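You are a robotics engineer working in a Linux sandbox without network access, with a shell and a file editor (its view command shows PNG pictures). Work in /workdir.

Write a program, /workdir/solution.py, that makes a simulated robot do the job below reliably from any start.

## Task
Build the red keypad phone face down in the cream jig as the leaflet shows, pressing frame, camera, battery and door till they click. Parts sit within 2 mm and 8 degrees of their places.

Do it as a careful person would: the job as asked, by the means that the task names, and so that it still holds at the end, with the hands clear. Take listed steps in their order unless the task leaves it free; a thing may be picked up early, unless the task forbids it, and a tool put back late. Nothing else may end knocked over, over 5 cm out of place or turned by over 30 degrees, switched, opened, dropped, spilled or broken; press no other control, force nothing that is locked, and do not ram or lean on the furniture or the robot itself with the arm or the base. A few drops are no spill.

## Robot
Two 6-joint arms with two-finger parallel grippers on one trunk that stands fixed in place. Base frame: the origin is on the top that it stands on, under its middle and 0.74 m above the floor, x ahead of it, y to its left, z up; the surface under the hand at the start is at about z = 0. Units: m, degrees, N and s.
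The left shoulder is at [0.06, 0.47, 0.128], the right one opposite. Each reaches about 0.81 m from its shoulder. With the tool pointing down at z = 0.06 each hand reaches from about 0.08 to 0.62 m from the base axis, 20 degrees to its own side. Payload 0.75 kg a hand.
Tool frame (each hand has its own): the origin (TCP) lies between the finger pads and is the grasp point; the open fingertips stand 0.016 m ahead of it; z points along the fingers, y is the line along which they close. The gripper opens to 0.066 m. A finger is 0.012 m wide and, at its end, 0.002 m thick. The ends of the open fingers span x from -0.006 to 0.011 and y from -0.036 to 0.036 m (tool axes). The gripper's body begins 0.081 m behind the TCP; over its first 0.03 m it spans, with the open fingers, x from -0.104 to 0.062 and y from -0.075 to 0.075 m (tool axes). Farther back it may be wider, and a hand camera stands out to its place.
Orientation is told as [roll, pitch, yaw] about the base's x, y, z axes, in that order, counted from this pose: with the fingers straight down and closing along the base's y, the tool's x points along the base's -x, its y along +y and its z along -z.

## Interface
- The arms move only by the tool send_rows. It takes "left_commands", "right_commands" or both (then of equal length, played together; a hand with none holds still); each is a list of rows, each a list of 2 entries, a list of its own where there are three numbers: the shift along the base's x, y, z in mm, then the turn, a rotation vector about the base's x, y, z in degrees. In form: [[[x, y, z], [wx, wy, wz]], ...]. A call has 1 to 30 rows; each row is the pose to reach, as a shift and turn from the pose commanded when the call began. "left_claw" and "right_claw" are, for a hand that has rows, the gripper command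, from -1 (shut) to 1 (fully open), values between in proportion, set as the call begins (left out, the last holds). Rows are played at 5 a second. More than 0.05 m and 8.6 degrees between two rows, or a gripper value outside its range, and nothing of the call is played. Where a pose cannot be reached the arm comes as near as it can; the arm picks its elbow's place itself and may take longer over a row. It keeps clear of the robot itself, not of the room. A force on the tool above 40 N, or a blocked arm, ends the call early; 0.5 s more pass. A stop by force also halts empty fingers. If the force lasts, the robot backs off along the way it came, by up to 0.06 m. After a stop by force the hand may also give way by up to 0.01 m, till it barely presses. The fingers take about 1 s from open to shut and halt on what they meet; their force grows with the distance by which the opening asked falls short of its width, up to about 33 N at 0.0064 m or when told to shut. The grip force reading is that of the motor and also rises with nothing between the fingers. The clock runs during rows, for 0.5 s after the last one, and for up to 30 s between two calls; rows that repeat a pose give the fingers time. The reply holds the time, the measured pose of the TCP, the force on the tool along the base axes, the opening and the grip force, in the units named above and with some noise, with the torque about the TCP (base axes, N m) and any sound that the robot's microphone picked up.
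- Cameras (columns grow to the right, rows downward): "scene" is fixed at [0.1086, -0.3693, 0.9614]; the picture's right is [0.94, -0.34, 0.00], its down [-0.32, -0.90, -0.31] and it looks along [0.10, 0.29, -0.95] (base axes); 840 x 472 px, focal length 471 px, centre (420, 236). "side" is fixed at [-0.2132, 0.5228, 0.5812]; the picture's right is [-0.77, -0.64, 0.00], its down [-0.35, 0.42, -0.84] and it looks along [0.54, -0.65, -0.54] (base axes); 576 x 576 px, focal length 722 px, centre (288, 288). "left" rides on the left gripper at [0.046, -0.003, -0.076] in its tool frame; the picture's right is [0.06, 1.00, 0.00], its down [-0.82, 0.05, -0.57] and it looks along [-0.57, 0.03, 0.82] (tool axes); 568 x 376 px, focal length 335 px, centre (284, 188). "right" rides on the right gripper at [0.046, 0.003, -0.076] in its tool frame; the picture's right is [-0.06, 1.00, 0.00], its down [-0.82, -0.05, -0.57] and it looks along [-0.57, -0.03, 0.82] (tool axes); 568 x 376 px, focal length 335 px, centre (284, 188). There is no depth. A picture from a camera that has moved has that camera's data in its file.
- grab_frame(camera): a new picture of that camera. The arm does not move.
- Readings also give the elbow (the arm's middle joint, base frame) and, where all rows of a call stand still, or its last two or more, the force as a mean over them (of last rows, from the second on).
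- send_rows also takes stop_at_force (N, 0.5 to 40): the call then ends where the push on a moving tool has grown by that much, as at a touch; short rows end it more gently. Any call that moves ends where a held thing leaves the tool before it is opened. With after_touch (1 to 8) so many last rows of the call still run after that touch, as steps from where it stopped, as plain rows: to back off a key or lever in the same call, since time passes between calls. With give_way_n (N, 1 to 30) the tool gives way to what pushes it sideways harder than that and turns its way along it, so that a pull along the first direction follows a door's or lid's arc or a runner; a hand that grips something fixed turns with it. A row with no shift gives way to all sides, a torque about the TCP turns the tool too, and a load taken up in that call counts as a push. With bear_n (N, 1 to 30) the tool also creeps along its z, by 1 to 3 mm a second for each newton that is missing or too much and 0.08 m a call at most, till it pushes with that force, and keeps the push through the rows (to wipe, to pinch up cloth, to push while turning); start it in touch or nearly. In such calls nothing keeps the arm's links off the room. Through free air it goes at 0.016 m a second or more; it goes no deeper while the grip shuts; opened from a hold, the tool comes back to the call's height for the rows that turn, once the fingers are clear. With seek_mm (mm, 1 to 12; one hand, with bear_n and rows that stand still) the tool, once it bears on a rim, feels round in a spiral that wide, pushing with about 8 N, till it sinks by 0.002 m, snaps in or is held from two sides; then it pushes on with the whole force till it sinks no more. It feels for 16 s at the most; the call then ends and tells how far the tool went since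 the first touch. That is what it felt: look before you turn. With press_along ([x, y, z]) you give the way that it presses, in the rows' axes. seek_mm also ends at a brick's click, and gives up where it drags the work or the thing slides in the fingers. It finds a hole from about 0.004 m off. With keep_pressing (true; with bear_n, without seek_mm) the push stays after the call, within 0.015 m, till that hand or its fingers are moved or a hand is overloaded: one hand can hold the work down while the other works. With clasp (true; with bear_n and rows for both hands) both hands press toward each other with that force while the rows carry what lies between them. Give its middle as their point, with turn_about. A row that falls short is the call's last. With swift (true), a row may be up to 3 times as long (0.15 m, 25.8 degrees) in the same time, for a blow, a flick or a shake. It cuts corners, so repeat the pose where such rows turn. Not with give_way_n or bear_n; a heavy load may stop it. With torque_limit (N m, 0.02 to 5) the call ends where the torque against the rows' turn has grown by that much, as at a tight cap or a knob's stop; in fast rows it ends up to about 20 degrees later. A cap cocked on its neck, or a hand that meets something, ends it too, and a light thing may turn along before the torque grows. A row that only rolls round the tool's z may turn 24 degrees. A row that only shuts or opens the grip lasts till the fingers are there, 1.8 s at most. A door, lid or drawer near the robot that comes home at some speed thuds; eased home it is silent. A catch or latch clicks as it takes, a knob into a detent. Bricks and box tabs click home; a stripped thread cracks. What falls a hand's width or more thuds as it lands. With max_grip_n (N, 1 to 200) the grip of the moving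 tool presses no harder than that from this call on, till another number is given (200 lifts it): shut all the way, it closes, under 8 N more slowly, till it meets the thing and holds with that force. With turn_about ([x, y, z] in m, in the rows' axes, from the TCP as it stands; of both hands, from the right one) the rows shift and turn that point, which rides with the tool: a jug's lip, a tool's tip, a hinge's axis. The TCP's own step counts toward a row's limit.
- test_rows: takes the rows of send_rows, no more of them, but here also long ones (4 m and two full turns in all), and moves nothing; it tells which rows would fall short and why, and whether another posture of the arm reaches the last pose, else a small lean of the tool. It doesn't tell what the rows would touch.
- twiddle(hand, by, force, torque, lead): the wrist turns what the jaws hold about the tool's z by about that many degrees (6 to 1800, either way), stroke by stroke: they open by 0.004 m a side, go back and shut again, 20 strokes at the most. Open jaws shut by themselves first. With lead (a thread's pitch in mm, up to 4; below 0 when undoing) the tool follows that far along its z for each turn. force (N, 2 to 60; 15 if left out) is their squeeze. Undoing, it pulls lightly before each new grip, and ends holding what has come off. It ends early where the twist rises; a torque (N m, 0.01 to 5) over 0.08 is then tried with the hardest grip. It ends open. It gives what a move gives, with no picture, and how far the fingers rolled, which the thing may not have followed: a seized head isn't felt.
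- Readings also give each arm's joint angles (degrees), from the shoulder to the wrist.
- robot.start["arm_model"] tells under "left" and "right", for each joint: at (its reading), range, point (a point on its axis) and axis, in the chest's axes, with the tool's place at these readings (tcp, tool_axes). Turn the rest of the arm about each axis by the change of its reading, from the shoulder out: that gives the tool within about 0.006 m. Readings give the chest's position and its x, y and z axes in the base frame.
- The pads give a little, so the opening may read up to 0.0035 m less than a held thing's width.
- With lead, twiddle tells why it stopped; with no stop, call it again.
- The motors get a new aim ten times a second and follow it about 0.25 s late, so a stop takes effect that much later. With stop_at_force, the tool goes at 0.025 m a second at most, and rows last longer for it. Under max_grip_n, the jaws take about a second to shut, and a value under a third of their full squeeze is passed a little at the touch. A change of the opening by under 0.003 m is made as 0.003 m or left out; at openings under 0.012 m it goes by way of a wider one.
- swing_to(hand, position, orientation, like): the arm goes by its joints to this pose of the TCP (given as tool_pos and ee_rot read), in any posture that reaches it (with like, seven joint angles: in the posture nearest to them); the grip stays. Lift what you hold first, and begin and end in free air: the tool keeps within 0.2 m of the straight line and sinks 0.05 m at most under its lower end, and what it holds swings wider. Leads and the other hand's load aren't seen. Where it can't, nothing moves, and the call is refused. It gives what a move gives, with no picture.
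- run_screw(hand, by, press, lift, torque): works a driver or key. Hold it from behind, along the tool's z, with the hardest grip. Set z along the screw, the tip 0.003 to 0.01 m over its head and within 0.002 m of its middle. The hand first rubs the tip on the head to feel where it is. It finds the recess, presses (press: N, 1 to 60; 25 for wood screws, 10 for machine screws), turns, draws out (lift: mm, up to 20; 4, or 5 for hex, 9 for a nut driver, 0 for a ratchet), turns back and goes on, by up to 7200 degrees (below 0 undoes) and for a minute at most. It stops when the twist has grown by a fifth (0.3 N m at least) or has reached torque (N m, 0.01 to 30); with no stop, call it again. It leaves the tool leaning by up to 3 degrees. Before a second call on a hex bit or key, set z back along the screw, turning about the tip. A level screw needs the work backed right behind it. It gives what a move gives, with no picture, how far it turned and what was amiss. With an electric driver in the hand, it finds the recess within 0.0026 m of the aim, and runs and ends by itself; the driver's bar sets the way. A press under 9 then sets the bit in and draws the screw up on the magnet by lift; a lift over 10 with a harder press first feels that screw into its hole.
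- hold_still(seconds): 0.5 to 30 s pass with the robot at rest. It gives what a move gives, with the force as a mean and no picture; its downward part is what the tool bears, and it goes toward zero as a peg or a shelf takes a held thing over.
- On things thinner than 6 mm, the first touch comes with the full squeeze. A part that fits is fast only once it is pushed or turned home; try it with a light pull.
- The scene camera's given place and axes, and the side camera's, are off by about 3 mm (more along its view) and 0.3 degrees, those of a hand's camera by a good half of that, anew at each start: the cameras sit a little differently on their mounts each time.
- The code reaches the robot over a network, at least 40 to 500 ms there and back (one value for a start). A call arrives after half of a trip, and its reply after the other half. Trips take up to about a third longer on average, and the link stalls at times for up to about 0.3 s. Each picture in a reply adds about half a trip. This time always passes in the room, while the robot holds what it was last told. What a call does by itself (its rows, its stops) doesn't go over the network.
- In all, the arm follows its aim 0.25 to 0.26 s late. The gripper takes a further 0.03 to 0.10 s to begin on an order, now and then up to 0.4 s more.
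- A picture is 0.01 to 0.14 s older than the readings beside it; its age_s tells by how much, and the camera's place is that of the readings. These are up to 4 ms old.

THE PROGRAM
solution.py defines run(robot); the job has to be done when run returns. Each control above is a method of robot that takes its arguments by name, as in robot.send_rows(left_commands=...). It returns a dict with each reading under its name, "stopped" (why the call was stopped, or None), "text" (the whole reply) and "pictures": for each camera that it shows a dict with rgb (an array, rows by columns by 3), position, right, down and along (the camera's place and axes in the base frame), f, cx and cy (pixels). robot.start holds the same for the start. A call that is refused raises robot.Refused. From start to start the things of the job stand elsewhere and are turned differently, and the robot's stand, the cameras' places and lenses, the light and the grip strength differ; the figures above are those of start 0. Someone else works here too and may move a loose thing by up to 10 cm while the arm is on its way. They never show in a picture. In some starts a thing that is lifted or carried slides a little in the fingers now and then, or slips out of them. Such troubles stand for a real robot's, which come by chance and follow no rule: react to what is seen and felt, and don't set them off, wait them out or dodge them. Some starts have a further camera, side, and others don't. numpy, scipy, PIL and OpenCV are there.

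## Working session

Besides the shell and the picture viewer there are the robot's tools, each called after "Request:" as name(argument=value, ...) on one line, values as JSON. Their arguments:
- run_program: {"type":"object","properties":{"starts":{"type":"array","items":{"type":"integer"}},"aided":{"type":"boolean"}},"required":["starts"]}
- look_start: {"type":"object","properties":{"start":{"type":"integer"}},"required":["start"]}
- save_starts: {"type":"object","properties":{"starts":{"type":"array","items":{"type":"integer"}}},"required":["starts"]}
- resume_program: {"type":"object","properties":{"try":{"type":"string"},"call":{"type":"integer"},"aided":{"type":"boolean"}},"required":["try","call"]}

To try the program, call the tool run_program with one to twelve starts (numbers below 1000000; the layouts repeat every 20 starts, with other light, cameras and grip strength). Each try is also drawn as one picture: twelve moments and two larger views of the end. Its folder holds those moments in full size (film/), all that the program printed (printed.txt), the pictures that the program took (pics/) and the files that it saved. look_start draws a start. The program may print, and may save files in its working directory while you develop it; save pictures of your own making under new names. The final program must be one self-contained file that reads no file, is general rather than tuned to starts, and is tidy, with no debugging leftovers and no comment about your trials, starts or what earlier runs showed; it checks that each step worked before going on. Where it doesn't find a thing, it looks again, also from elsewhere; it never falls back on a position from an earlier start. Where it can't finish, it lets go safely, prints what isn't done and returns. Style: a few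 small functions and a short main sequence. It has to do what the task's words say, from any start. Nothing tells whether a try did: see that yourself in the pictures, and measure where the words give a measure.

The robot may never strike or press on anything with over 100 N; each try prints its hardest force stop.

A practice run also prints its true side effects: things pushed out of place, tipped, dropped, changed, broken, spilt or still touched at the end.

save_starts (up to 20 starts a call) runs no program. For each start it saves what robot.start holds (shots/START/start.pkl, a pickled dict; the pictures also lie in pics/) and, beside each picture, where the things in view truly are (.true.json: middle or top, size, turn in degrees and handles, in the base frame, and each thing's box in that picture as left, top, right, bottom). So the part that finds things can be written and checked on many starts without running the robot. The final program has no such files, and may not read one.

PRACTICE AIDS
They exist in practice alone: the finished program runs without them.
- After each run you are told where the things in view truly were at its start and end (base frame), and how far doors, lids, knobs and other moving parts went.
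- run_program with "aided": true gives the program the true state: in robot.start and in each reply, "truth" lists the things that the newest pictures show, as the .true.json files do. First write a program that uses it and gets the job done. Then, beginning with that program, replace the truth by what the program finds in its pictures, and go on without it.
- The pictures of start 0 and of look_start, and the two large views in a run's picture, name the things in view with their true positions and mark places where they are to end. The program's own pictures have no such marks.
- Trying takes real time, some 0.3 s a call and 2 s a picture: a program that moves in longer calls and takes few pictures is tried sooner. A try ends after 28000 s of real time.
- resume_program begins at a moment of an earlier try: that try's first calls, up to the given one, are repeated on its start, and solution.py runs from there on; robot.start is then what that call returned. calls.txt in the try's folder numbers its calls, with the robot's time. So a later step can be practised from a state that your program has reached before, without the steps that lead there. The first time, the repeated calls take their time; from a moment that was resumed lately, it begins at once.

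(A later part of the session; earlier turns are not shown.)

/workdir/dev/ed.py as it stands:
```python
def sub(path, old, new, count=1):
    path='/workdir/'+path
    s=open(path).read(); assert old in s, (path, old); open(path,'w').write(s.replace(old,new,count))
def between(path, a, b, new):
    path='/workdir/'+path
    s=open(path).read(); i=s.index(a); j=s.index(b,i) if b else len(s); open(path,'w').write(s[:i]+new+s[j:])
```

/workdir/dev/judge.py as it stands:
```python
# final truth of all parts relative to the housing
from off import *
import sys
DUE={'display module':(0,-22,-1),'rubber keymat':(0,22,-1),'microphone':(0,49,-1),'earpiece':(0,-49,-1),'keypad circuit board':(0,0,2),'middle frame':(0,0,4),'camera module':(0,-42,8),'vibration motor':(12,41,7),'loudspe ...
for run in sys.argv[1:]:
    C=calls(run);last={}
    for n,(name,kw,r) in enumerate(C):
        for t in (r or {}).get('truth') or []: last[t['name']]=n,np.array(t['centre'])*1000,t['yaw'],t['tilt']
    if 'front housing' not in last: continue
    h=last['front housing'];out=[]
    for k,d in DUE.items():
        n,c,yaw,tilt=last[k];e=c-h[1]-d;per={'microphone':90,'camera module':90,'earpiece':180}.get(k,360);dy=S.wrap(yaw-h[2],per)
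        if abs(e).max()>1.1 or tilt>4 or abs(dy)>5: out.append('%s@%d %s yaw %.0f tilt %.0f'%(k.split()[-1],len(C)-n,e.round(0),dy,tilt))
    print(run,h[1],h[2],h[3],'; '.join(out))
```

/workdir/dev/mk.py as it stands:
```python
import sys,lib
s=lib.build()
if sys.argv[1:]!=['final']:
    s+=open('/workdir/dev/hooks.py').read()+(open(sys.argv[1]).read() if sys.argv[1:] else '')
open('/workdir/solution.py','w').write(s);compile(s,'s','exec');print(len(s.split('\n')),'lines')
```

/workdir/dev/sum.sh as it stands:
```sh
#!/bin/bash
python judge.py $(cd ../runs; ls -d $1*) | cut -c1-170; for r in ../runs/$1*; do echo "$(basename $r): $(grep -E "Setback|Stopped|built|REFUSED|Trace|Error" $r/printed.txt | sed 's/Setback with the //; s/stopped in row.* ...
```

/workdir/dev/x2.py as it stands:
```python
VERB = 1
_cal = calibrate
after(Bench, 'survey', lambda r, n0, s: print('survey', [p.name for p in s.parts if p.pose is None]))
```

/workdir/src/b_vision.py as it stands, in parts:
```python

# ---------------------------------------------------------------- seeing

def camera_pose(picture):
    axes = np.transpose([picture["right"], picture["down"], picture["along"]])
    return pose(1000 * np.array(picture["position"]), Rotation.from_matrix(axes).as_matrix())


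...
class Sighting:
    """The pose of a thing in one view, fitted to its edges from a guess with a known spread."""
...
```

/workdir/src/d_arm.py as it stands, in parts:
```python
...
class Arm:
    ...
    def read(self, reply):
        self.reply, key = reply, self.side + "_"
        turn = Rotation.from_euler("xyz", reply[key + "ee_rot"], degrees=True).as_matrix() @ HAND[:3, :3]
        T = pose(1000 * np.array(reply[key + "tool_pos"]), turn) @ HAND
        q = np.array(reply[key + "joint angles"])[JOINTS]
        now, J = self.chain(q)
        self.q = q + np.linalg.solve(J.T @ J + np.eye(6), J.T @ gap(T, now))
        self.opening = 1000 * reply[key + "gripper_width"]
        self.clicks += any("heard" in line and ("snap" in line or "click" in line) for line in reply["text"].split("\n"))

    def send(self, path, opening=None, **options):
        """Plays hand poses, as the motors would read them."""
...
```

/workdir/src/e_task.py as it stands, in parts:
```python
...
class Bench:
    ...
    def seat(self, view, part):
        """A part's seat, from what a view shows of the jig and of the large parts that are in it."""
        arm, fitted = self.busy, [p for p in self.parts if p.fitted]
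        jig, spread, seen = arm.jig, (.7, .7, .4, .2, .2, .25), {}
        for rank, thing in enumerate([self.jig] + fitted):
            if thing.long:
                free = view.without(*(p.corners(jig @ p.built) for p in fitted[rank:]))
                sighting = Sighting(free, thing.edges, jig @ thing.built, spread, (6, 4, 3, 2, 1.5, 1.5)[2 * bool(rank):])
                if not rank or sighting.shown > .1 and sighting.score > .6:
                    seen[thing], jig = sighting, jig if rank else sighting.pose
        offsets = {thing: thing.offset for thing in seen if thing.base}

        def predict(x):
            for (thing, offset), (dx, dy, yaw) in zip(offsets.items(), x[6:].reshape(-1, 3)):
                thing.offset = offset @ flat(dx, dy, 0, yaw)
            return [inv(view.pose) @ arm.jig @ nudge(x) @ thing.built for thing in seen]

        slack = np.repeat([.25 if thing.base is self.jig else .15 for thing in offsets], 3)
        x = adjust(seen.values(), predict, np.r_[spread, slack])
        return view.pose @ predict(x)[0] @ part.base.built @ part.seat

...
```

```bash
cd /workdir/dev; python - <<'E'
from ed import *
sub('src/d_arm.py','''        self.clicks += any("heard" in line and ("snap" in line or "click" in line) for line in reply["text"].split("\\n"))
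''','''        self.clicks += any("heard" in row and ("snap" in row or "click" in row) for row in reply["text"].split("\\n"))
''')
sub('src/e_task.py','''                sighting = Sighting(free, thing.edges, jig @ thing.built, spread, (6, 4, 3, 2, 1.5, 1.5)[2 * bool(rank):])
''','''                sighting = Sighting(free, thing.edges, jig @ thing.built, spread, CLOSING[2 * bool(rank):])
''')
sub('src/b_vision.py','''# ---------------------------------------------------------------- seeing

''','''# ---------------------------------------------------------------- seeing

CLOSING = (6, 4, 3, 2, 1.5, 1.5)    # how many pixels off an edge is looked for, pass by pass


''')
E
grep -n "6, 4, 3, 2" ../src/*.py
```

```text
../src/b_vision.py:5:CLOSING = (6, 4, 3, 2, 1.5, 1.5)    # how many pixels off an edge is looked for, pass by pass
../src/e_task.py:399:        seen = max((Sighting(view, part.edges, T, (2, 2, .5, 1.5, 1.5, 4), (6, 4, 3, 2, 1.5)) for T in guesses),
../src/e_task.py:517:        seen = Sighting(view, part.edges, guess, (3, 3, 2 + tilt / 2, tilt, tilt, 4), (6, 4, 3, 2, 1.5, 1.5))
../src/e_task.py:552:    seen = Sighting(view, part.marks, guess, (1.5, .15, .3, .4, 1.5 if part.long else .2, .4), (6, 4, 3, 2, 1.5, 1.5))
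```

```bash
cd /workdir/dev; sed -i 's/(6, 4, 3, 2, 1.5, 1.5))/CLOSING)/; s/(6, 4, 3, 2, 1.5)) for T/CLOSING[:-1]) for T/' ../src/e_task.py; grep -n CLOSING ../src/*.py; awk 'length>120 {print FILENAME": "FNR": "length}' ../src/*.py; python mk.py x2.py; python -m pyflakes ../solution.py | head
```

```text
../src/b_vision.py:5:CLOSING = (6, 4, 3, 2, 1.5, 1.5)    # how many pixels off an edge is looked for, pass by pass
../src/e_task.py:333:                sighting = Sighting(free, thing.edges, jig @ thing.built, spread, CLOSING[2 * bool(rank):])
../src/e_task.py:399:        seen = max((Sighting(view, part.edges, T, (2, 2, .5, 1.5, 1.5, 4), CLOSING[:-1]) for T in guesses),
../src/e_task.py:517:        seen = Sighting(view, part.edges, guess, (3, 3, 2 + tilt / 2, tilt, tilt, 4), CLOSING)
../src/e_task.py:552:    seen = Sighting(view, part.marks, guess, (1.5, .15, .3, .4, 1.5 if part.long else .2, .4), CLOSING)
1383 lines
python3.13: No module named pyflakes
```

Request:
run_program(starts=[100,101,102,103,104,105,106,107,108,109,110,111], aided=true)

```text
start 100: the program ran to its end; ended at 908 s after 589 calls; force stops 0; side effects: none; picture: runs/059_start100/film.png
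truly, at the start (base frame, m): front housing middle [0.211, 0.177, 0.02], turned -85.0 degrees; rubber keymat middle [0.286, 0.221, 0.018], turned -85.0 degrees; display module middle [0.292, 0.145, 0.018], turned -85.0 degrees; earpiece middle [0.202, -0.135, 0.018], turned -71.0 degrees; microphone middle [0.218, -0.182, 0.018], turned -71.0 degrees; keypad circuit board middle [0.368, 0.191, 0.017], turned -85.0 degrees; loudspeaker middle [0.272, -0.111, 0.018], turned -71.0 degrees; vibration motor middle [0.29, -0.163, 0.018], turned -71.0 degrees; sim card middle [0.306, -0.211, 0.016], turned -71.0 degrees; middle frame middle [0.235, -0.363, 0.005], turned 177.0 degrees; camera module middle [0.234, -0.23, 0.019], turned -71.0 degrees; keypad battery middle [0.362, -0.133, 0.019], turned -71.0 degrees; battery door middle [0.39, 0.03, 0.004], turned 2.0 degrees; housing parts rest middle [0.291, 0.184, 0.008], turned -85.0 degrees; keypad phone leaflet middle [0.609, -0.037, 0.133], turned -88.0 degrees; small parts rest middle [0.296, -0.156, 0.008], turned -71.0 degrees
truly, at the end (base frame, m): front housing middle [0.26, 0.01, 0.016], turned -90.0 degrees; rubber keymat middle [0.259, 0.032, 0.015], turned -90.0 degrees; display module middle [0.259, -0.012, 0.015], turned -90.0 degrees; earpiece middle [0.26, -0.039, 0.015], turned -90.0 degrees; microphone middle [0.26, 0.058, 0.015], turned -90.0 degrees; keypad circuit board middle [0.259, 0.01, 0.018], turned -90.0 degrees; loudspeaker middle [0.25, 0.051, 0.024], turned -92.0 degrees; vibration motor middle [0.272, 0.051, 0.023], turned -91.0 degrees; sim card middle [0.259, 0.009, 0.022], turned -90.0 degrees; middle frame middle [0.26, 0.01, 0.02], turned -90.0 degrees; camera module middle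 [0.26, -0.032, 0.024], turned -90.0 degrees; keypad battery middle [0.26, 0.01, 0.025], turned -90.0 degrees; battery door middle [0.26, 0.01, 0.025], turned -90.0 degrees; charge indicator middle [0.235, 0.365, 0.014], turned -90.0 degrees; torch module middle [0.29, 0.365, 0.014], turned -90.0 degrees; spring plate middle [0.24, 0.46, 0.018], turned -90.0 degrees

start 101: the program ran to its end; ended at 1163 s after 595 calls; force stops 0; side effects: none; picture: runs/059_start101/film.png
truly, at the start (base frame, m): front housing middle [0.251, 0.195, 0.02], turned -91.0 degrees; rubber keymat middle [0.329, 0.231, 0.018], turned -91.0 degrees; display module middle [0.328, 0.155, 0.018], turned -91.0 degrees; earpiece middle [0.192, -0.112, 0.018], turned -113.0 degrees; keypad circuit board middle [0.409, 0.193, 0.017], turned -91.0 degrees; loudspeaker middle [0.26, -0.141, 0.018], turned -113.0 degrees; vibration motor middle [0.239, -0.192, 0.018], turned -113.0 degrees; sim card middle [0.219, -0.238, 0.016], turned -113.0 degrees; middle frame middle [0.109, 0.086, 0.005], turned 160.0 degrees; camera module middle [0.153, -0.205, 0.019], turned -113.0 degrees; keypad battery middle [0.312, -0.218, 0.019], turned -113.0 degrees; battery door middle [0.383, 0.028, 0.004], turned -61.0 degrees; housing parts rest middle [0.331, 0.194, 0.008], turned -91.0 degrees; port cover middle [0.395, 0.365, 0.02], turned -90.0 degrees; button cap middle [0.34, 0.365, 0.015], turned -90.0 degrees; small parts rest middle [0.248, -0.19, 0.008], turned -113.0 degrees
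truly, at the end (base frame, m): front housing middle [0.26, 0.01, 0.016], turned -90.0 degrees; rubber keymat middle [0.26, 0.032, 0.015], turned -90.0 degrees; display module middle [0.26, -0.012, 0.015], turned -90.0 degrees; earpiece middle [0.26, -0.039, 0.015], turned -90.0 degrees; keypad circuit board middle [0.26, 0.01, 0.018], turned -90.0 degrees; loudspeaker middle [0.251, 0.051, 0.024], turned -90.0 degrees; vibration motor middle [0.272, 0.051, 0.023], turned -90.0 degrees; sim card middle [0.26, 0.009, 0.022], turned -90.0 degrees; middle frame middle [0.26, 0.01, 0.02], turned -90.0 degrees; camera module middle [0.26, -0.032, 0.024], turned -91.0 degrees; keypad battery middle [0.26, 0.01, 0.025], turned -90.0 degrees; battery door middle [0.26, 0.01, 0.025], turned -90.0 degrees; charge indicator middle [0.235, 0.365, 0.014], turned -90.0 degrees; torch module middle [0.29, 0.365, 0.014], turned -90.0 degrees; spring plate middle [0.24, 0.46, 0.018], turned -90.0 degrees; copper contact plate middle [0.318, 0.46, 0.021], turned -90.0 degrees

start 102: the program ran to its end; ended at 1017 s after 561 calls; force stops 0; side effects: none; picture: runs/059_start102/film.png
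truly, at the start (base frame, m): front housing middle [0.307, 0.204, 0.02], turned -90.0 degrees; rubber keymat middle [0.385, 0.242, 0.018], turned -90.0 degrees; display module middle [0.386, 0.166, 0.018], turned -90.0 degrees; earpiece middle [0.14, -0.218, 0.018], turned -65.0 degrees; microphone middle [0.161, -0.263, 0.018], turned -65.0 degrees; keypad circuit board middle [0.465, 0.206, 0.017], turned -90.0 degrees; loudspeaker middle [0.207, -0.187, 0.018], turned -65.0 degrees; vibration motor middle [0.23, -0.236, 0.018], turned -65.0 degrees; sim card middle [0.251, -0.282, 0.016], turned -65.0 degrees; middle frame middle [0.182, -0.022, 0.005], turned 76.0 degrees; camera module middle [0.182, -0.309, 0.019], turned -65.0 degrees; keypad battery middle [0.298, -0.199, 0.019], turned -65.0 degrees; battery door middle [0.367, 0.013, 0.004], turned 82.0 degrees; housing parts rest middle [0.387, 0.205, 0.008], turned -90.0 degrees; small parts rest middle [0.235, -0.229, 0.008], turned -65.0 degrees; keypad phone leaflet middle [0.614, 0.046, 0.133], turned -90.0 degrees
truly, at the end (base frame, m): front housing middle [0.26, 0.01, 0.016], turned -90.0 degrees; rubber keymat middle [0.259, 0.031, 0.015], turned -90.0 degrees; display module middle [0.259, -0.013, 0.015], turned -90.0 degrees; earpiece middle [0.259, -0.04, 0.015], turned -90.0 degrees; microphone middle [0.259, 0.058, 0.015], turned -91.0 degrees; keypad circuit board middle [0.26, 0.01, 0.018], turned -90.0 degrees; loudspeaker middle [0.251, 0.051, 0.024], turned -89.0 degrees; vibration motor middle [0.271, 0.05, 0.023], turned -89.0 degrees; sim card middle [0.259, 0.009, 0.022], turned -90.0 degrees; middle frame middle [0.26, 0.01, 0.02], turned -90.0 degrees; camera module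 middle [0.26, -0.032, 0.024], turned -90.0 degrees; keypad battery middle [0.26, 0.01, 0.025], turned -90.0 degrees; battery door middle [0.26, 0.01, 0.025], turned -90.0 degrees; charge indicator middle [0.235, 0.365, 0.014], turned -90.0 degrees; torch module middle [0.29, 0.365, 0.014], turned -90.0 degrees; spring plate middle [0.24, 0.46, 0.018], turned -90.0 degrees

start 103: the program ran to its end; ended at 1084 s after 628 calls; force stops 0; side effects: none; picture: runs/059_start103/film.png
truly, at the start (base frame, m): front housing middle [0.122, 0.035, 0.02], turned -68.0 degrees; rubber keymat middle [0.18, 0.098, 0.018], turned -68.0 degrees; display module middle [0.209, 0.028, 0.018], turned -68.0 degrees; keypad circuit board middle [0.269, 0.094, 0.017], turned -68.0 degrees; loudspeaker middle [0.233, -0.276, 0.018], turned -97.0 degrees; sim card middle [0.221, -0.38, 0.016], turned -97.0 degrees; middle frame middle [0.103, -0.123, 0.005], turned 133.0 degrees; keypad battery middle [0.305, -0.334, 0.019], turned -97.0 degrees; battery door middle [0.436, -0.049, 0.004], turned -118.0 degrees; top cap middle [0.455, 0.51, 0.013], turned -90.0 degrees; bottom cap middle [0.365, 0.51, 0.005], turned -90.0 degrees; charging board middle [0.396, 0.36, 0.021], turned -90.0 degrees; small parts rest middle [0.235, -0.326, 0.008], turned -97.0 degrees; copper contact plate middle [0.318, 0.36, 0.021], turned -90.0 degrees; power bank leaflet middle [0.619, 0.51, 0.133], turned -90.0 degrees; round cell middle [0.283, 0.626, 0.038], turned -90.0 degrees
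truly, at the end (base frame, m): front housing middle [0.26, -0.09, 0.016], turned -90.0 degrees; rubber keymat middle [0.26, -0.068, 0.015], turned -90.0 degrees; display module middle [0.26, -0.112, 0.015], turned -90.0 degrees; keypad circuit board middle [0.26, -0.09, 0.018], turned -90.0 degrees; middle frame middle [0.26, -0.09, 0.02], turned -90.0 degrees; keypad battery middle [0.26, -0.09, 0.025], turned -90.0 degrees; battery door middle [0.26, -0.09, 0.025], turned -90.0 degrees; spring plate middle [0.24, 0.36, 0.018], turned -90.0 degrees; copper contact plate middle [0.318, 0.36, 0.021], turned -90.0 degrees; small parts rest middle [0.235, -0.326, 0.008], turned -96.0 degrees; circuit parts rest middle [0.318, 0.325, 0.008], turned -90.0 degrees; charge indicator middle [0.235, 0.265, 0.014], turned -90.0 degrees; torch module middle [0.29, 0.265, 0.014], turned -90.0 degrees; charging board middle [0.396, 0.36, 0.021], turned -90.0 degrees; button cap middle [0.34, 0.265, 0.015], turned -90.0 degrees; bottom cap middle [0.365, 0.51, 0.005], turned -90.0 degrees

start 104: the program ran to its end; ended at 832 s after 538 calls; force stops 0; side effects: none; picture: runs/059_start104/film.png
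truly, at the start (base frame, m): front housing middle [0.119, 0.138, 0.02], turned -97.0 degrees; rubber keymat middle [0.201, 0.165, 0.018], turned -97.0 degrees; display module middle [0.192, 0.09, 0.018], turned -97.0 degrees; keypad circuit board middle [0.276, 0.119, 0.017], turned -97.0 degrees; loudspeaker middle [0.22, -0.195, 0.018], turned -99.0 degrees; sim card middle [0.203, -0.298, 0.016], turned -99.0 degrees; middle frame middle [0.368, -0.074, 0.005], turned 152.0 degrees; keypad battery middle [0.289, -0.257, 0.019], turned -99.0 degrees; battery door middle [0.174, -0.037, 0.004], turned -96.0 degrees; housing parts rest middle [0.198, 0.128, 0.008], turned -97.0 degrees; small parts rest middle [0.22, -0.245, 0.008], turned -99.0 degrees; button cap middle [0.34, 0.265, 0.015], turned -90.0 degrees; charge indicator middle [0.235, 0.265, 0.014], turned -90.0 degrees; keypad phone leaflet middle [0.602, -0.07, 0.133], turned -94.0 degrees; port cover middle [0.395, 0.265, 0.02], turned -90.0 degrees; circuit parts rest middle [0.318, 0.325, 0.008], turned -90.0 degrees
truly, at the end (base frame, m): front housing middle [0.26, -0.09, 0.016], turned -90.0 degrees; rubber keymat middle [0.259, -0.069, 0.015], turned -90.0 degrees; display module middle [0.259, -0.113, 0.015], turned -90.0 degrees; keypad circuit board middle [0.26, -0.091, 0.018], turned -90.0 degrees; loudspeaker middle [0.25, -0.05, 0.024], turned -90.0 degrees; vibration motor middle [0.271, -0.05, 0.023], turned -90.0 degrees; sim card middle [0.259, -0.09, 0.022], turned -90.0 degrees; middle frame middle [0.26, -0.09, 0.02], turned -90.0 degrees; keypad battery middle [0.26, -0.09, 0.025], turned -90.0 degrees; battery door middle [0.26, -0.09, 0.025], turned -90.0 degrees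; spring plate middle [0.24, 0.36, 0.018], turned -90.0 degrees; copper contact plate middle [0.318, 0.36, 0.021], turned -90.0 degrees; circuit parts rest middle [0.318, 0.325, 0.008], turned -90.0 degrees; charge indicator middle [0.235, 0.265, 0.014], turned -90.0 degrees; torch module middle [0.29, 0.265, 0.014], turned -90.0 degrees; charging board middle [0.396, 0.36, 0.021], turned -90.0 degrees

start 105: the program ran to its end; ended at 1842 s after 1028 calls; force stops 0; side effects: none; picture: runs/059_start105/film.png
truly, at the start (base frame, m): front housing middle [0.232, 0.215, 0.02], turned -89.0 degrees; rubber keymat middle [0.31, 0.253, 0.018], turned -89.0 degrees; display module middle [0.311, 0.177, 0.018], turned -89.0 degrees; keypad circuit board middle [0.39, 0.217, 0.017], turned -89.0 degrees; loudspeaker middle [0.321, -0.142, 0.018], turned -107.0 degrees; vibration motor middle [0.305, -0.195, 0.018], turned -107.0 degrees; sim card middle [0.29, -0.243, 0.016], turned -107.0 degrees; middle frame middle [0.353, 0.044, 0.005], turned -89.0 degrees; camera module middle [0.221, -0.216, 0.019], turned -107.0 degrees; keypad battery middle [0.381, -0.213, 0.019], turned -107.0 degrees; battery door middle [0.441, 0.045, 0.004], turned -107.0 degrees; housing parts rest middle [0.312, 0.216, 0.008], turned -89.0 degrees; small parts rest middle [0.314, -0.192, 0.008], turned -107.0 degrees; button cap middle [0.34, 0.365, 0.015], turned -90.0 degrees; torch module middle [0.29, 0.365, 0.014], turned -90.0 degrees; port cover middle [0.395, 0.365, 0.02], turned -90.0 degrees
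truly, at the end (base frame, m): front housing middle [0.194, 0.025, 0.004], turned -91.0 degrees; display module middle [0.194, 0.004, 0.003], turned -91.0 degrees; loudspeaker middle [0.373, 0.048, 0.002], turned -63.0 degrees; vibration motor middle [0.166, 0.047, 0.002], turned -101.0 degrees; sim card middle [0.194, 0.02, 0.01], turned -92.0 degrees; middle frame middle [0.194, 0.025, 0.008], turned -91.0 degrees; camera module middle [0.194, -0.017, 0.012], turned -91.0 degrees; keypad battery middle [0.38, -0.213, 0.019], turned -107.0 degrees; battery door middle [0.441, 0.045, 0.004], turned -107.0 degrees; charge indicator middle [0.235, 0.365, 0.014], turned -90.0 degrees; torch module middle [0.29, 0.365, 0.014], turned -90.0 degrees; spring plate middle [0.24, 0.46, 0.018], turned -90.0 degrees; copper contact plate middle [0.318, 0.46, 0.021], turned -90.0 degrees; button cap middle [0.34, 0.365, 0.015], turned -90.0 degrees; circuit parts rest middle [0.318, 0.425, 0.008], turned -90.0 degrees; housing parts rest middle [0.312, 0.216, 0.008], turned -89.0 degrees

start 106: the program ran to its end; ended at 1056 s after 585 calls; force stops 0; side effects: none; picture: runs/059_start106/film.png
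truly, at the start (base frame, m): front housing middle [0.121, 0.141, 0.02], turned -76.0 degrees; rubber keymat middle [0.188, 0.196, 0.018], turned -76.0 degrees; display module middle [0.206, 0.122, 0.018], turned -76.0 degrees; earpiece middle [0.164, -0.22, 0.018], turned -94.0 degrees; keypad circuit board middle [0.274, 0.179, 0.017], turned -76.0 degrees; loudspeaker middle [0.238, -0.225, 0.018], turned -94.0 degrees; vibration motor middle [0.234, -0.28, 0.018], turned -94.0 degrees; sim card middle [0.231, -0.33, 0.016], turned -94.0 degrees; middle frame middle [0.302, -0.076, 0.005], turned -108.0 degrees; camera module middle [0.157, -0.32, 0.019], turned -94.0 degrees; keypad battery middle [0.312, -0.28, 0.019], turned -94.0 degrees; battery door middle [0.394, -0.005, 0.004], turned -87.0 degrees; keypad phone leaflet middle [0.567, -0.096, 0.133], turned -93.0 degrees; housing parts rest middle [0.199, 0.16, 0.008], turned -76.0 degrees; small parts rest middle [0.243, -0.275, 0.008], turned -94.0 degrees; port cover middle [0.345, 0.315, 0.02], turned -90.0 degrees
truly, at the end (base frame, m): front housing middle [0.21, -0.04, 0.016], turned -90.0 degrees; rubber keymat middle [0.21, -0.018, 0.015], turned -90.0 degrees; display module middle [0.209, -0.062, 0.015], turned -90.0 degrees; earpiece middle [0.21, -0.089, 0.015], turned -89.0 degrees; keypad circuit board middle [0.21, -0.04, 0.018], turned -90.0 degrees; loudspeaker middle [0.2, 0.0, 0.024], turned -90.0 degrees; sim card middle [0.209, -0.041, 0.022], turned -90.0 degrees; middle frame middle [0.21, -0.04, 0.02], turned -90.0 degrees; camera module middle [0.21, -0.082, 0.024], turned -90.0 degrees; keypad battery middle [0.21, -0.04, 0.025], turned -90.0 degrees; battery door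 middle [0.21, -0.04, 0.025], turned -90.0 degrees; copper contact plate middle [0.268, 0.41, 0.021], turned -90.0 degrees; spring plate middle [0.19, 0.41, 0.018], turned -90.0 degrees; circuit parts rest middle [0.268, 0.375, 0.008], turned -90.0 degrees; torch module middle [0.24, 0.315, 0.014], turned -90.0 degrees; button cap middle [0.29, 0.315, 0.015], turned -90.0 degrees

start 107: the program ran to its end; ended at 1003 s after 572 calls; force stops 0; side effects: none; picture: runs/059_start107/film.png
truly, at the start (base frame, m): front housing middle [0.168, 0.167, 0.02], turned -78.0 degrees; rubber keymat middle [0.236, 0.219, 0.018], turned -78.0 degrees; display module middle [0.252, 0.145, 0.018], turned -78.0 degrees; earpiece middle [0.161, -0.205, 0.018], turned -58.0 degrees; microphone middle [0.187, -0.247, 0.018], turned -58.0 degrees; keypad circuit board middle [0.322, 0.199, 0.017], turned -78.0 degrees; loudspeaker middle [0.224, -0.166, 0.018], turned -58.0 degrees; vibration motor middle [0.253, -0.213, 0.018], turned -58.0 degrees; sim card middle [0.279, -0.256, 0.016], turned -58.0 degrees; middle frame middle [0.343, 0.004, 0.005], turned -106.0 degrees; camera module middle [0.213, -0.29, 0.019], turned -58.0 degrees; keypad battery middle [0.317, -0.168, 0.019], turned -58.0 degrees; battery door middle [0.429, 0.021, 0.004], turned -89.0 degrees; small parts rest middle [0.257, -0.205, 0.008], turned -58.0 degrees; housing parts rest middle [0.246, 0.183, 0.008], turned -78.0 degrees; keypad phone leaflet middle [0.587, 0.017, 0.133], turned -86.0 degrees
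truly, at the end (base frame, m): front housing middle [0.26, 0.01, 0.016], turned -90.0 degrees; rubber keymat middle [0.259, 0.033, 0.015], turned -90.0 degrees; display module middle [0.26, -0.011, 0.015], turned -90.0 degrees; earpiece middle [0.26, -0.039, 0.015], turned -90.0 degrees; microphone middle [0.26, 0.059, 0.015], turned -94.0 degrees; keypad circuit board middle [0.26, 0.011, 0.018], turned -90.0 degrees; loudspeaker middle [0.25, 0.051, 0.024], turned -89.0 degrees; vibration motor middle [0.272, 0.052, 0.023], turned -88.0 degrees; sim card middle [0.259, 0.011, 0.022], turned -90.0 degrees; middle frame middle [0.26, 0.01, 0.02], turned -90.0 degrees; camera module middle [0.26, -0.032, 0.024], turned -90.0 degrees; keypad battery middle [0.26, 0.01, 0.025], turned -90.0 degrees; battery door middle [0.26, 0.01, 0.025], turned -90.0 degrees; charge indicator middle [0.235, 0.365, 0.014], turned -90.0 degrees; torch module middle [0.29, 0.365, 0.014], turned -90.0 degrees; spring plate middle [0.24, 0.46, 0.018], turned -90.0 degrees

start 108: the program ran to its end; ended at 876 s after 552 calls; force stops 0; side effects: none; picture: runs/059_start108/film.png
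truly, at the start (base frame, m): front housing middle [0.233, 0.127, 0.02], turned -91.0 degrees; rubber keymat middle [0.312, 0.163, 0.018], turned -91.0 degrees; display module middle [0.31, 0.087, 0.018], turned -91.0 degrees; keypad circuit board middle [0.391, 0.124, 0.017], turned -91.0 degrees; loudspeaker middle [0.235, -0.268, 0.018], turned -100.0 degrees; sim card middle [0.217, -0.372, 0.016], turned -100.0 degrees; middle frame middle [0.348, -0.065, 0.005], turned 99.0 degrees; camera module middle [0.145, -0.354, 0.019], turned -100.0 degrees; keypad battery middle [0.303, -0.33, 0.019], turned -100.0 degrees; battery door middle [0.091, -0.108, 0.004], turned -65.0 degrees; top cap middle [0.455, 0.51, 0.013], turned -90.0 degrees; bottom cap middle [0.365, 0.51, 0.005], turned -90.0 degrees; charging board middle [0.396, 0.36, 0.021], turned -90.0 degrees; copper contact plate middle [0.318, 0.36, 0.021], turned -90.0 degrees; power bank leaflet middle [0.619, 0.51, 0.133], turned -90.0 degrees; round cell middle [0.283, 0.626, 0.038], turned -90.0 degrees
truly, at the end (base frame, m): front housing middle [0.26, -0.09, 0.016], turned -90.0 degrees; rubber keymat middle [0.26, -0.068, 0.015], turned -90.0 degrees; display module middle [0.26, -0.113, 0.015], turned -90.0 degrees; keypad circuit board middle [0.26, -0.09, 0.018], turned -90.0 degrees; loudspeaker middle [0.25, -0.049, 0.024], turned -102.0 degrees; vibration motor middle [0.272, -0.05, 0.023], turned -91.0 degrees; sim card middle [0.26, -0.091, 0.022], turned -90.0 degrees; middle frame middle [0.26, -0.09, 0.02], turned -90.0 degrees; camera module middle [0.26, -0.132, 0.024], turned -91.0 degrees; keypad battery middle [0.26, -0.09, 0.025], turned -90.0 degrees; battery door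 middle [0.26, -0.09, 0.025], turned -90.0 degrees; spring plate middle [0.24, 0.36, 0.018], turned -90.0 degrees; copper contact plate middle [0.318, 0.36, 0.021], turned -90.0 degrees; small parts rest middle [0.234, -0.319, 0.008], turned -100.0 degrees; circuit parts rest middle [0.318, 0.325, 0.008], turned -90.0 degrees; charge indicator middle [0.235, 0.265, 0.014], turned -90.0 degrees

start 109: the program ran to its end; ended at 1019 s after 612 calls; force stops 0; side effects: none; picture: runs/059_start109/film.png
truly, at the start (base frame, m): front housing middle [0.231, 0.213, 0.02], turned -81.0 degrees; rubber keymat middle [0.302, 0.262, 0.018], turned -81.0 degrees; display module middle [0.314, 0.187, 0.018], turned -81.0 degrees; earpiece middle [0.104, -0.19, 0.018], turned -57.0 degrees; keypad circuit board middle [0.387, 0.239, 0.017], turned -81.0 degrees; loudspeaker middle [0.166, -0.149, 0.018], turned -57.0 degrees; vibration motor middle [0.196, -0.195, 0.018], turned -57.0 degrees; sim card middle [0.224, -0.236, 0.016], turned -57.0 degrees; middle frame middle [0.358, 0.038, 0.005], turned -76.0 degrees; camera module middle [0.159, -0.273, 0.019], turned -57.0 degrees; keypad battery middle [0.258, -0.148, 0.019], turned -57.0 degrees; battery door middle [0.435, 0.01, 0.004], turned -90.0 degrees; housing parts rest middle [0.31, 0.226, 0.008], turned -81.0 degrees; small parts rest middle [0.2, -0.186, 0.008], turned -57.0 degrees; button cap middle [0.34, 0.365, 0.015], turned -90.0 degrees; torch module middle [0.29, 0.365, 0.014], turned -90.0 degrees
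truly, at the end (base frame, m): front housing middle [0.26, 0.01, 0.016], turned -90.0 degrees; rubber keymat middle [0.26, 0.031, 0.015], turned -90.0 degrees; display module middle [0.26, -0.012, 0.015], turned -90.0 degrees; earpiece middle [0.26, -0.039, 0.015], turned -90.0 degrees; keypad circuit board middle [0.26, 0.01, 0.018], turned -90.0 degrees; loudspeaker middle [0.25, 0.05, 0.024], turned -89.0 degrees; vibration motor middle [0.272, 0.051, 0.023], turned -62.0 degrees; sim card middle [0.26, 0.01, 0.022], turned -90.0 degrees; middle frame middle [0.26, 0.01, 0.02], turned -90.0 degrees; camera module middle [0.26, -0.032, 0.024], turned -90.0 degrees; keypad battery middle [0.26, 0.01, 0.025], turned -90.0 degrees; battery door middle [0.26, 0.01, 0.025], turned -89.0 degrees; charge indicator middle [0.235, 0.365, 0.014], turned -90.0 degrees; torch module middle [0.29, 0.365, 0.014], turned -90.0 degrees; spring plate middle [0.24, 0.46, 0.018], turned -90.0 degrees; copper contact plate middle [0.318, 0.46, 0.021], turned -90.0 degrees

start 110: the program ran to its end; ended at 1242 s after 729 calls; force stops 0; side effects: none; picture: runs/059_start110/film.png
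truly, at the start (base frame, m): front housing middle [0.217, 0.191, 0.02], turned -83.0 degrees; rubber keymat middle [0.29, 0.237, 0.018], turned -83.0 degrees; display module middle [0.299, 0.162, 0.018], turned -83.0 degrees; earpiece middle [0.225, -0.127, 0.018], turned -89.0 degrees; microphone middle [0.226, -0.177, 0.018], turned -89.0 degrees; keypad circuit board middle [0.374, 0.21, 0.017], turned -83.0 degrees; loudspeaker middle [0.299, -0.126, 0.018], turned -89.0 degrees; vibration motor middle [0.3, -0.181, 0.018], turned -89.0 degrees; sim card middle [0.301, -0.231, 0.016], turned -89.0 degrees; middle frame middle [0.167, 0.038, 0.005], turned 37.0 degrees; camera module middle [0.227, -0.227, 0.019], turned -89.0 degrees; keypad battery middle [0.378, -0.175, 0.019], turned -89.0 degrees; battery door middle [0.348, 0.02, 0.004], turned -93.0 degrees; small parts rest middle [0.308, -0.176, 0.008], turned -89.0 degrees; housing parts rest middle [0.296, 0.201, 0.008], turned -83.0 degrees; port cover middle [0.395, 0.365, 0.02], turned -90.0 degrees
truly, at the end (base frame, m): front housing middle [0.26, 0.01, 0.016], turned -90.0 degrees; rubber keymat middle [0.259, 0.032, 0.015], turned -90.0 degrees; display module middle [0.259, -0.011, 0.015], turned -90.0 degrees; earpiece middle [0.259, -0.039, 0.015], turned -90.0 degrees; microphone middle [0.259, 0.059, 0.015], turned -90.0 degrees; keypad circuit board middle [0.259, 0.01, 0.018], turned -90.0 degrees; loudspeaker middle [0.25, 0.051, 0.024], turned -91.0 degrees; vibration motor middle [0.272, 0.051, 0.023], turned -91.0 degrees; sim card middle [0.26, 0.01, 0.022], turned -90.0 degrees; middle frame middle [0.26, 0.01, 0.02], turned -90.0 degrees; camera module middle [0.26,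 -0.032, 0.024], turned -90.0 degrees; keypad battery middle [0.26, 0.01, 0.025], turned -90.0 degrees; battery door middle [0.26, 0.01, 0.025], turned -90.0 degrees; charge indicator middle [0.235, 0.365, 0.014], turned -90.0 degrees; torch module middle [0.29, 0.365, 0.014], turned -90.0 degrees; spring plate middle [0.24, 0.46, 0.018], turned -90.0 degrees

start 111: the program ran to its end; ended at 757 s after 494 calls; force stops 0; side effects: none; picture: runs/059_start111/film.png
truly, at the start (base frame, m): front housing middle [0.27, 0.159, 0.02], turned -92.0 degrees; rubber keymat middle [0.349, 0.194, 0.018], turned -92.0 degrees; display module middle [0.347, 0.118, 0.018], turned -92.0 degrees; earpiece middle [0.277, -0.206, 0.018], turned -92.0 degrees; keypad circuit board middle [0.428, 0.154, 0.017], turned -92.0 degrees; loudspeaker middle [0.351, -0.209, 0.018], turned -92.0 degrees; vibration motor middle [0.349, -0.264, 0.018], turned -92.0 degrees; sim card middle [0.347, -0.313, 0.016], turned -92.0 degrees; middle frame middle [0.154, -0.162, 0.005], turned 123.0 degrees; camera module middle [0.274, -0.306, 0.019], turned -92.0 degrees; keypad battery middle [0.427, -0.261, 0.019], turned -92.0 degrees; battery door middle [0.352, -0.101, 0.004], turned 136.0 degrees; housing parts rest middle [0.35, 0.157, 0.008], turned -92.0 degrees; small parts rest middle [0.358, -0.259, 0.008], turned -92.0 degrees; keypad phone leaflet middle [0.587, 0.036, 0.133], turned -90.0 degrees; torch module middle [0.29, 0.315, 0.014], turned -90.0 degrees
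truly, at the end (base frame, m): front housing middle [0.26, -0.04, 0.016], turned -90.0 degrees; rubber keymat middle [0.26, -0.018, 0.015], turned -90.0 degrees; display module middle [0.259, -0.063, 0.015], turned -90.0 degrees; earpiece middle [0.26, -0.09, 0.015], turned -90.0 degrees; keypad circuit board middle [0.259, -0.04, 0.018], turned -90.0 degrees; loudspeaker middle [0.25, 0.0, 0.024], turned -91.0 degrees; vibration motor middle [0.272, 0.0, 0.023], turned -91.0 degrees; sim card middle [0.259, -0.041, 0.022], turned -90.0 degrees; middle frame middle [0.26, -0.04, 0.02], turned -90.0 degrees; camera module middle [0.26, -0.082, 0.024], turned -89.0 degrees; keypad battery middle [0.26, -0.04, 0.025], turned -90.0 degrees; battery door middle [0.26, -0.04, 0.025], turned -90.0 degrees; spring plate middle [0.24, 0.41, 0.018], turned -90.0 degrees; copper contact plate middle [0.318, 0.41, 0.021], turned -90.0 degrees; charge indicator middle [0.235, 0.315, 0.014], turned -90.0 degrees; torch module middle [0.29, 0.315, 0.014], turned -90.0 degrees
```

```bash
cd /workdir/dev; ./sum.sh 059; awk '/FIT.* loudspeaker/,0' ../runs/059_start105/printed.txt | cut -c1-200 | head -90
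```

```text
059_start100 [260.  10.  16.] -90.0 0 
059_start101 [260.  10.  16.] -90.0 0 
059_start102 [260.  10.  16.] -90.0 0 
059_start103 [260. -90.  16.] -90.0 0 
059_start104 [260. -90.  16.] -90.0 0 
059_start105 [194.  25.   4.] -91.0 0 microphone@729 [ 66. -15.  12.] yaw 1 tilt 0; earpiece@804 [ 66. -16.  12.] yaw 1 tilt 0; motor@1 [-40. -19.  -9.] yaw -10 tilt 0; l
059_start106 [210. -40.  16.] -90.0 0 
059_start107 [260.  10.  16.] -90.0 0 
059_start108 [260. -90.  16.] -90.0 0 loudspeaker@1 [-1.  0.  0.] yaw -12 tilt 0
059_start109 [260.  10.  16.] -90.0 0 motor@1 [0. 0. 0.] yaw 28 tilt 0
059_start110 [260.  10.  16.] -90.0 0 
059_start111 [260. -40.  16.] -90.0 0 
059_start100: 1 The phone is built.|
059_start101: 1 The phone is built.|
059_start102: 1 The phone is built.|
059_start103: 1 circuit board: the fingers missed it|1 SIM card: SLIP|1 The phone is built.|
059_start104: 1 The phone is built.|
059_start105: 2 SIM card: SLIP|2 SIM card: the fingers missed it|1 SIM card: it slipped|10 SIM card: the fingers missed it|1 Stopped: the SIM card does not go in.  |
059_start106: 1 The phone is built.|
059_start107: 1 The phone is built.|
059_start108: 1 SIM card: SLIP|1 The phone is built.|
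059_start109: 1 battery door: SLIP|1 The phone is built.|
059_start110: 1 battery door: SLIP|1 The phone is built.|
059_start111: 1 The phone is built.|
FIT #414 t726 loudspeaker
   rec #416 SIM card 1.00 [ 289.92 -238.59   15.89   -0.4    -0.02 -107.71]
   rec #419 SIM card 1.00 [ 289.53 -238.46   16.14   -0.21   -0.74 -107.92]
   tri 1.00 [ 289.52 -238.51   16.28   -0.63   -0.91 -107.98]
 located #419 SIM card right [ 289.52 -238.51   16.28 -107.98] true [ 290. -243.   16.   17. -107.    0.]
   settle True 3 calls [-0.09  0.3   0.35  0.02  0.42 -0.15]
 picked #424 width 14.4 force 7.3 hold [ -0.88  -0.     0.39   0.     0.16 180.  ]
   ! #425 send_rows stopped in row 12 (right hand): the held thing left the tool; the commanded pose is now the measured one ['stopped in row 12 (right hand): the held thing left the tool; the command
Setback with the SIM card: stopped in row 12 (right hand): the held thing left the tool; the commanded pose is now the measured one
 inspect #431 miss 7.70 0.50 1.00 [ 7.7  -1.44 -7.86] true [258.   2.  21.  24. -98.   4.]
   rec #433 SIM card 0.93 [ 260.33    6.84   20.97   -0.33   -1.   -100.53]
   rec #436 SIM card 0.83 [262.54   6.96  19.98  -0.73  -1.06 -98.09]
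   tri 0.89 [262.01   5.98  22.8    0.05  -4.49 -98.71]
 located #436 SIM card right [262.01   5.98  22.8  -98.71] true [258.   2.  21.  24. -98.   4.]
   settle True 4 calls [ 0.44 -0.19 -0.6  -0.12 -0.16  0.01]
   ! #445 send_rows stopped in row 1 (right hand): the held thing left the tool; the commanded pose is now the measured one ['stopped in row 1 (right hand): the held thing left the tool; the commanded
Setback with the SIM card: stopped in row 1 (right hand): the held thing left the tool; the commanded pose is now the measured one
   rec #449 SIM card 1.00 [263.34   6.09  21.19  -1.41  -4.03 -96.84]
   rec #452 SIM card 0.91 [262.29   5.65  22.45  -1.15  -4.54 -97.41]
   tri 0.93 [262.32   5.62  22.52  -2.81  -4.72 -97.06]
 located #452 SIM card right [262.32   5.62  22.52 -97.06] true [259.   1.  21.  24. -97.   4.]
   rec #455 battery door None None
   settle True 2 calls [ 0.56 -0.57  0.11 -0.06 -0.28  0.12]
   drag [64.51 -7.98] 18 [ 64.69 -23.13 -11.3 ]
 shoved #480 SIM card [326.71 -17.66  11.34 -97.06]
   rec #482 SIM card None None
   rec #486 SIM card 0.89 [263.75   1.27  22.11  -0.25  -0.89 -90.63]
   rec #489 SIM card 1.00 [263.17   0.86  22.65  -0.06  -2.24 -92.38]
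   tri 1.00 [263.18   0.74  23.21  -0.48  -4.62 -92.27]
 located #489 SIM card right [263.18   0.74  23.21 -92.27] true [260.  -3.  22.  24. -91.   3.]
   settle True 3 calls [-0.36 -0.25  0.96  0.18  0.08 -0.21]
Setback with the SIM card: the fingers missed it
   rec #503 SIM card 0.96 [264.77   0.93  20.52   0.13  -0.71 -89.33]
   rec #506 SIM card 0.83 [262.97   1.54  20.37   0.37  -1.93 -92.93]
   tri 0.98 [263.07   0.58  22.98  -0.93  -5.74 -92.09]
 located #506 SIM card right [263.07   0.58  22.98 -92.09] true [260.  -4.  21.  24. -91.   5.]
   rec #509 battery door None None
   settle True 3 calls [ 0.23  0.15  0.68 -0.22 -0.37  0.13]
   drag [-62.13  19.1 ] 19 [-15.74   4.56  -0.79]
 shoved #536 SIM card [246.33   4.1   21.82 -92.09]
   rec #538 SIM card 1.00 [254.17   4.4   22.81  -0.98   0.24 -90.76]
   rec #541 SIM card 1.00 [253.47   4.23  23.21  -0.78  -0.67 -91.09]
   tri 1.00 [253.47   4.18  23.38  -1.59  -0.86 -91.09]
 located #541 SIM card right [253.47   4.18  23.38 -91.09] true [250.   0.  23.  23. -90.   0.]
   settle True 3 calls [ 0.36 -0.34  0.16 -0.1   0.03 -0.32]
Setback with the SIM card: the fingers missed it
   rec #554 SIM card 0.96 [253.84   4.37  22.78   1.09   0.55 -89.7 ]
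   rec #557 SIM card 0.93 [253.09   4.42  22.39   1.58   0.15 -90.59]
   tri 0.93 [253.11   4.21  23.     1.79  -0.39 -90.46]
 located #557 SIM card right [253.11   4.21  23.   -90.46] true [250.  -1.  21.  24. -90.   9.]
   rec #560 battery door None None
   settle True 3 calls [-0.03  0.49  0.79 -0.03 -0.07  0.02]
   drag [-53.01  14.66] 12 [-6.72  2.41 -0.74]
 shoved #580 SIM card [245.84   6.08  21.98 -90.46]
   rec #582 SIM card 0.96 [253.65   4.78  23.15   1.03   0.31 -89.95]
   rec #585 SIM card 0.91 [253.25   5.19  22.73   1.55  -0.14 -90.77]
   tri 0.94 [253.25   5.    23.22   1.89  -0.58 -90.72]
 located #585 SIM card right [253.25   5.    23.22 -90.72] true [250.   0.  21.  25. -90.   9.]
   settle True 2 calls [ 0.1  -0.76  0.43  0.02 -0.1  -0.1 ]
Setback with the SIM card: it slipped
   rec #598 SIM card 1.00 [254.28   4.22  22.4   -0.61   0.29 -89.88]
   rec #601 SIM card 1.00 [253.43   4.01  22.98  -0.44  -0.64 -90.2 ]
   tri 1.00 [253.43   3.91  23.26  -1.36  -0.87 -90.21]
 located #601 SIM card right [253.43   3.91  23.26 -90.21] true [250.  -1.  22.  23. -89.   0.]
   settle True 3 calls [ 0.17 -0.41 -0.11 -0.01 -0.03 -0.01]
Setback with the SIM card: the fingers missed it
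   rec #615 SIM card 1.00 [251.97   6.08  21.43   6.4    0.73 -91.17]
   rec #618 SIM card 0.96 [253.22   5.64  22.48   6.18  -0.22 -90.65]
   tri 0.96 [253.2    5.54  22.77   7.15  -0.74 -90.71]
 located #618 SIM card right [253.2    5.54  22.77 -90.71] true [250.   1.  22.  24. -90.   6.]
   rec #621 battery door None None
   settle True 2 calls [ 0.51  0.79 -0.98  0.06  0.11  0.18]
   drag [-52.95  14.89] 12 [-4.37  1.66 -0.34]
 shoved #640 SIM card [247.07   6.46  22.22 -90.71]
   rec #642 SIM card 1.00 [253.89   6.66  22.02  -0.21   0.03 -90.33]
   rec #645 SIM card 1.00 [253.47   6.31  23.05  -0.07  -0.92 -90.65]
   tri 1.00 [253.46   6.36  22.91  -0.67  -1.06 -90.65]
 located #645 SIM card right [253.46   6.36  22.91 -90.65] true [250.   2.  22.  23. -90.   0.]
   settle True 2 calls [ 0.57  0.33 -0.02 -0.1  -0.29 -0.08]
Setback with the SIM card: the fingers missed it
   rec #657 SIM card 0.93 [251.55   7.1   19.66   7.47   1.57 -91.09]
   rec #660 SIM card 0.98 [253.53   5.98  22.16   7.41   0.57 -90.31]
   tri 0.98 [253.47   5.74  22.86   9.67  -0.88 -90.64]
 located #660 SIM card right [253.47   5.74  22.86 -90.64] true [250.   1.  21.  24. -90.   9.]
   rec #663 battery door None None
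   settle True 2 calls [ 0.13 -0.16  0.41 -0.09 -0.1   0.4 ]
   drag [-52.96  14.83] 13 [-66.59  16.86  -5.65]
 shoved #683 SIM card [186.42  21.86  17.24 -90.64]
   rec #685 SIM card None None
   rec #693 SIM card 0.98 [264.84   6.67  20.67  -0.1   -0.38 -89.78]
```

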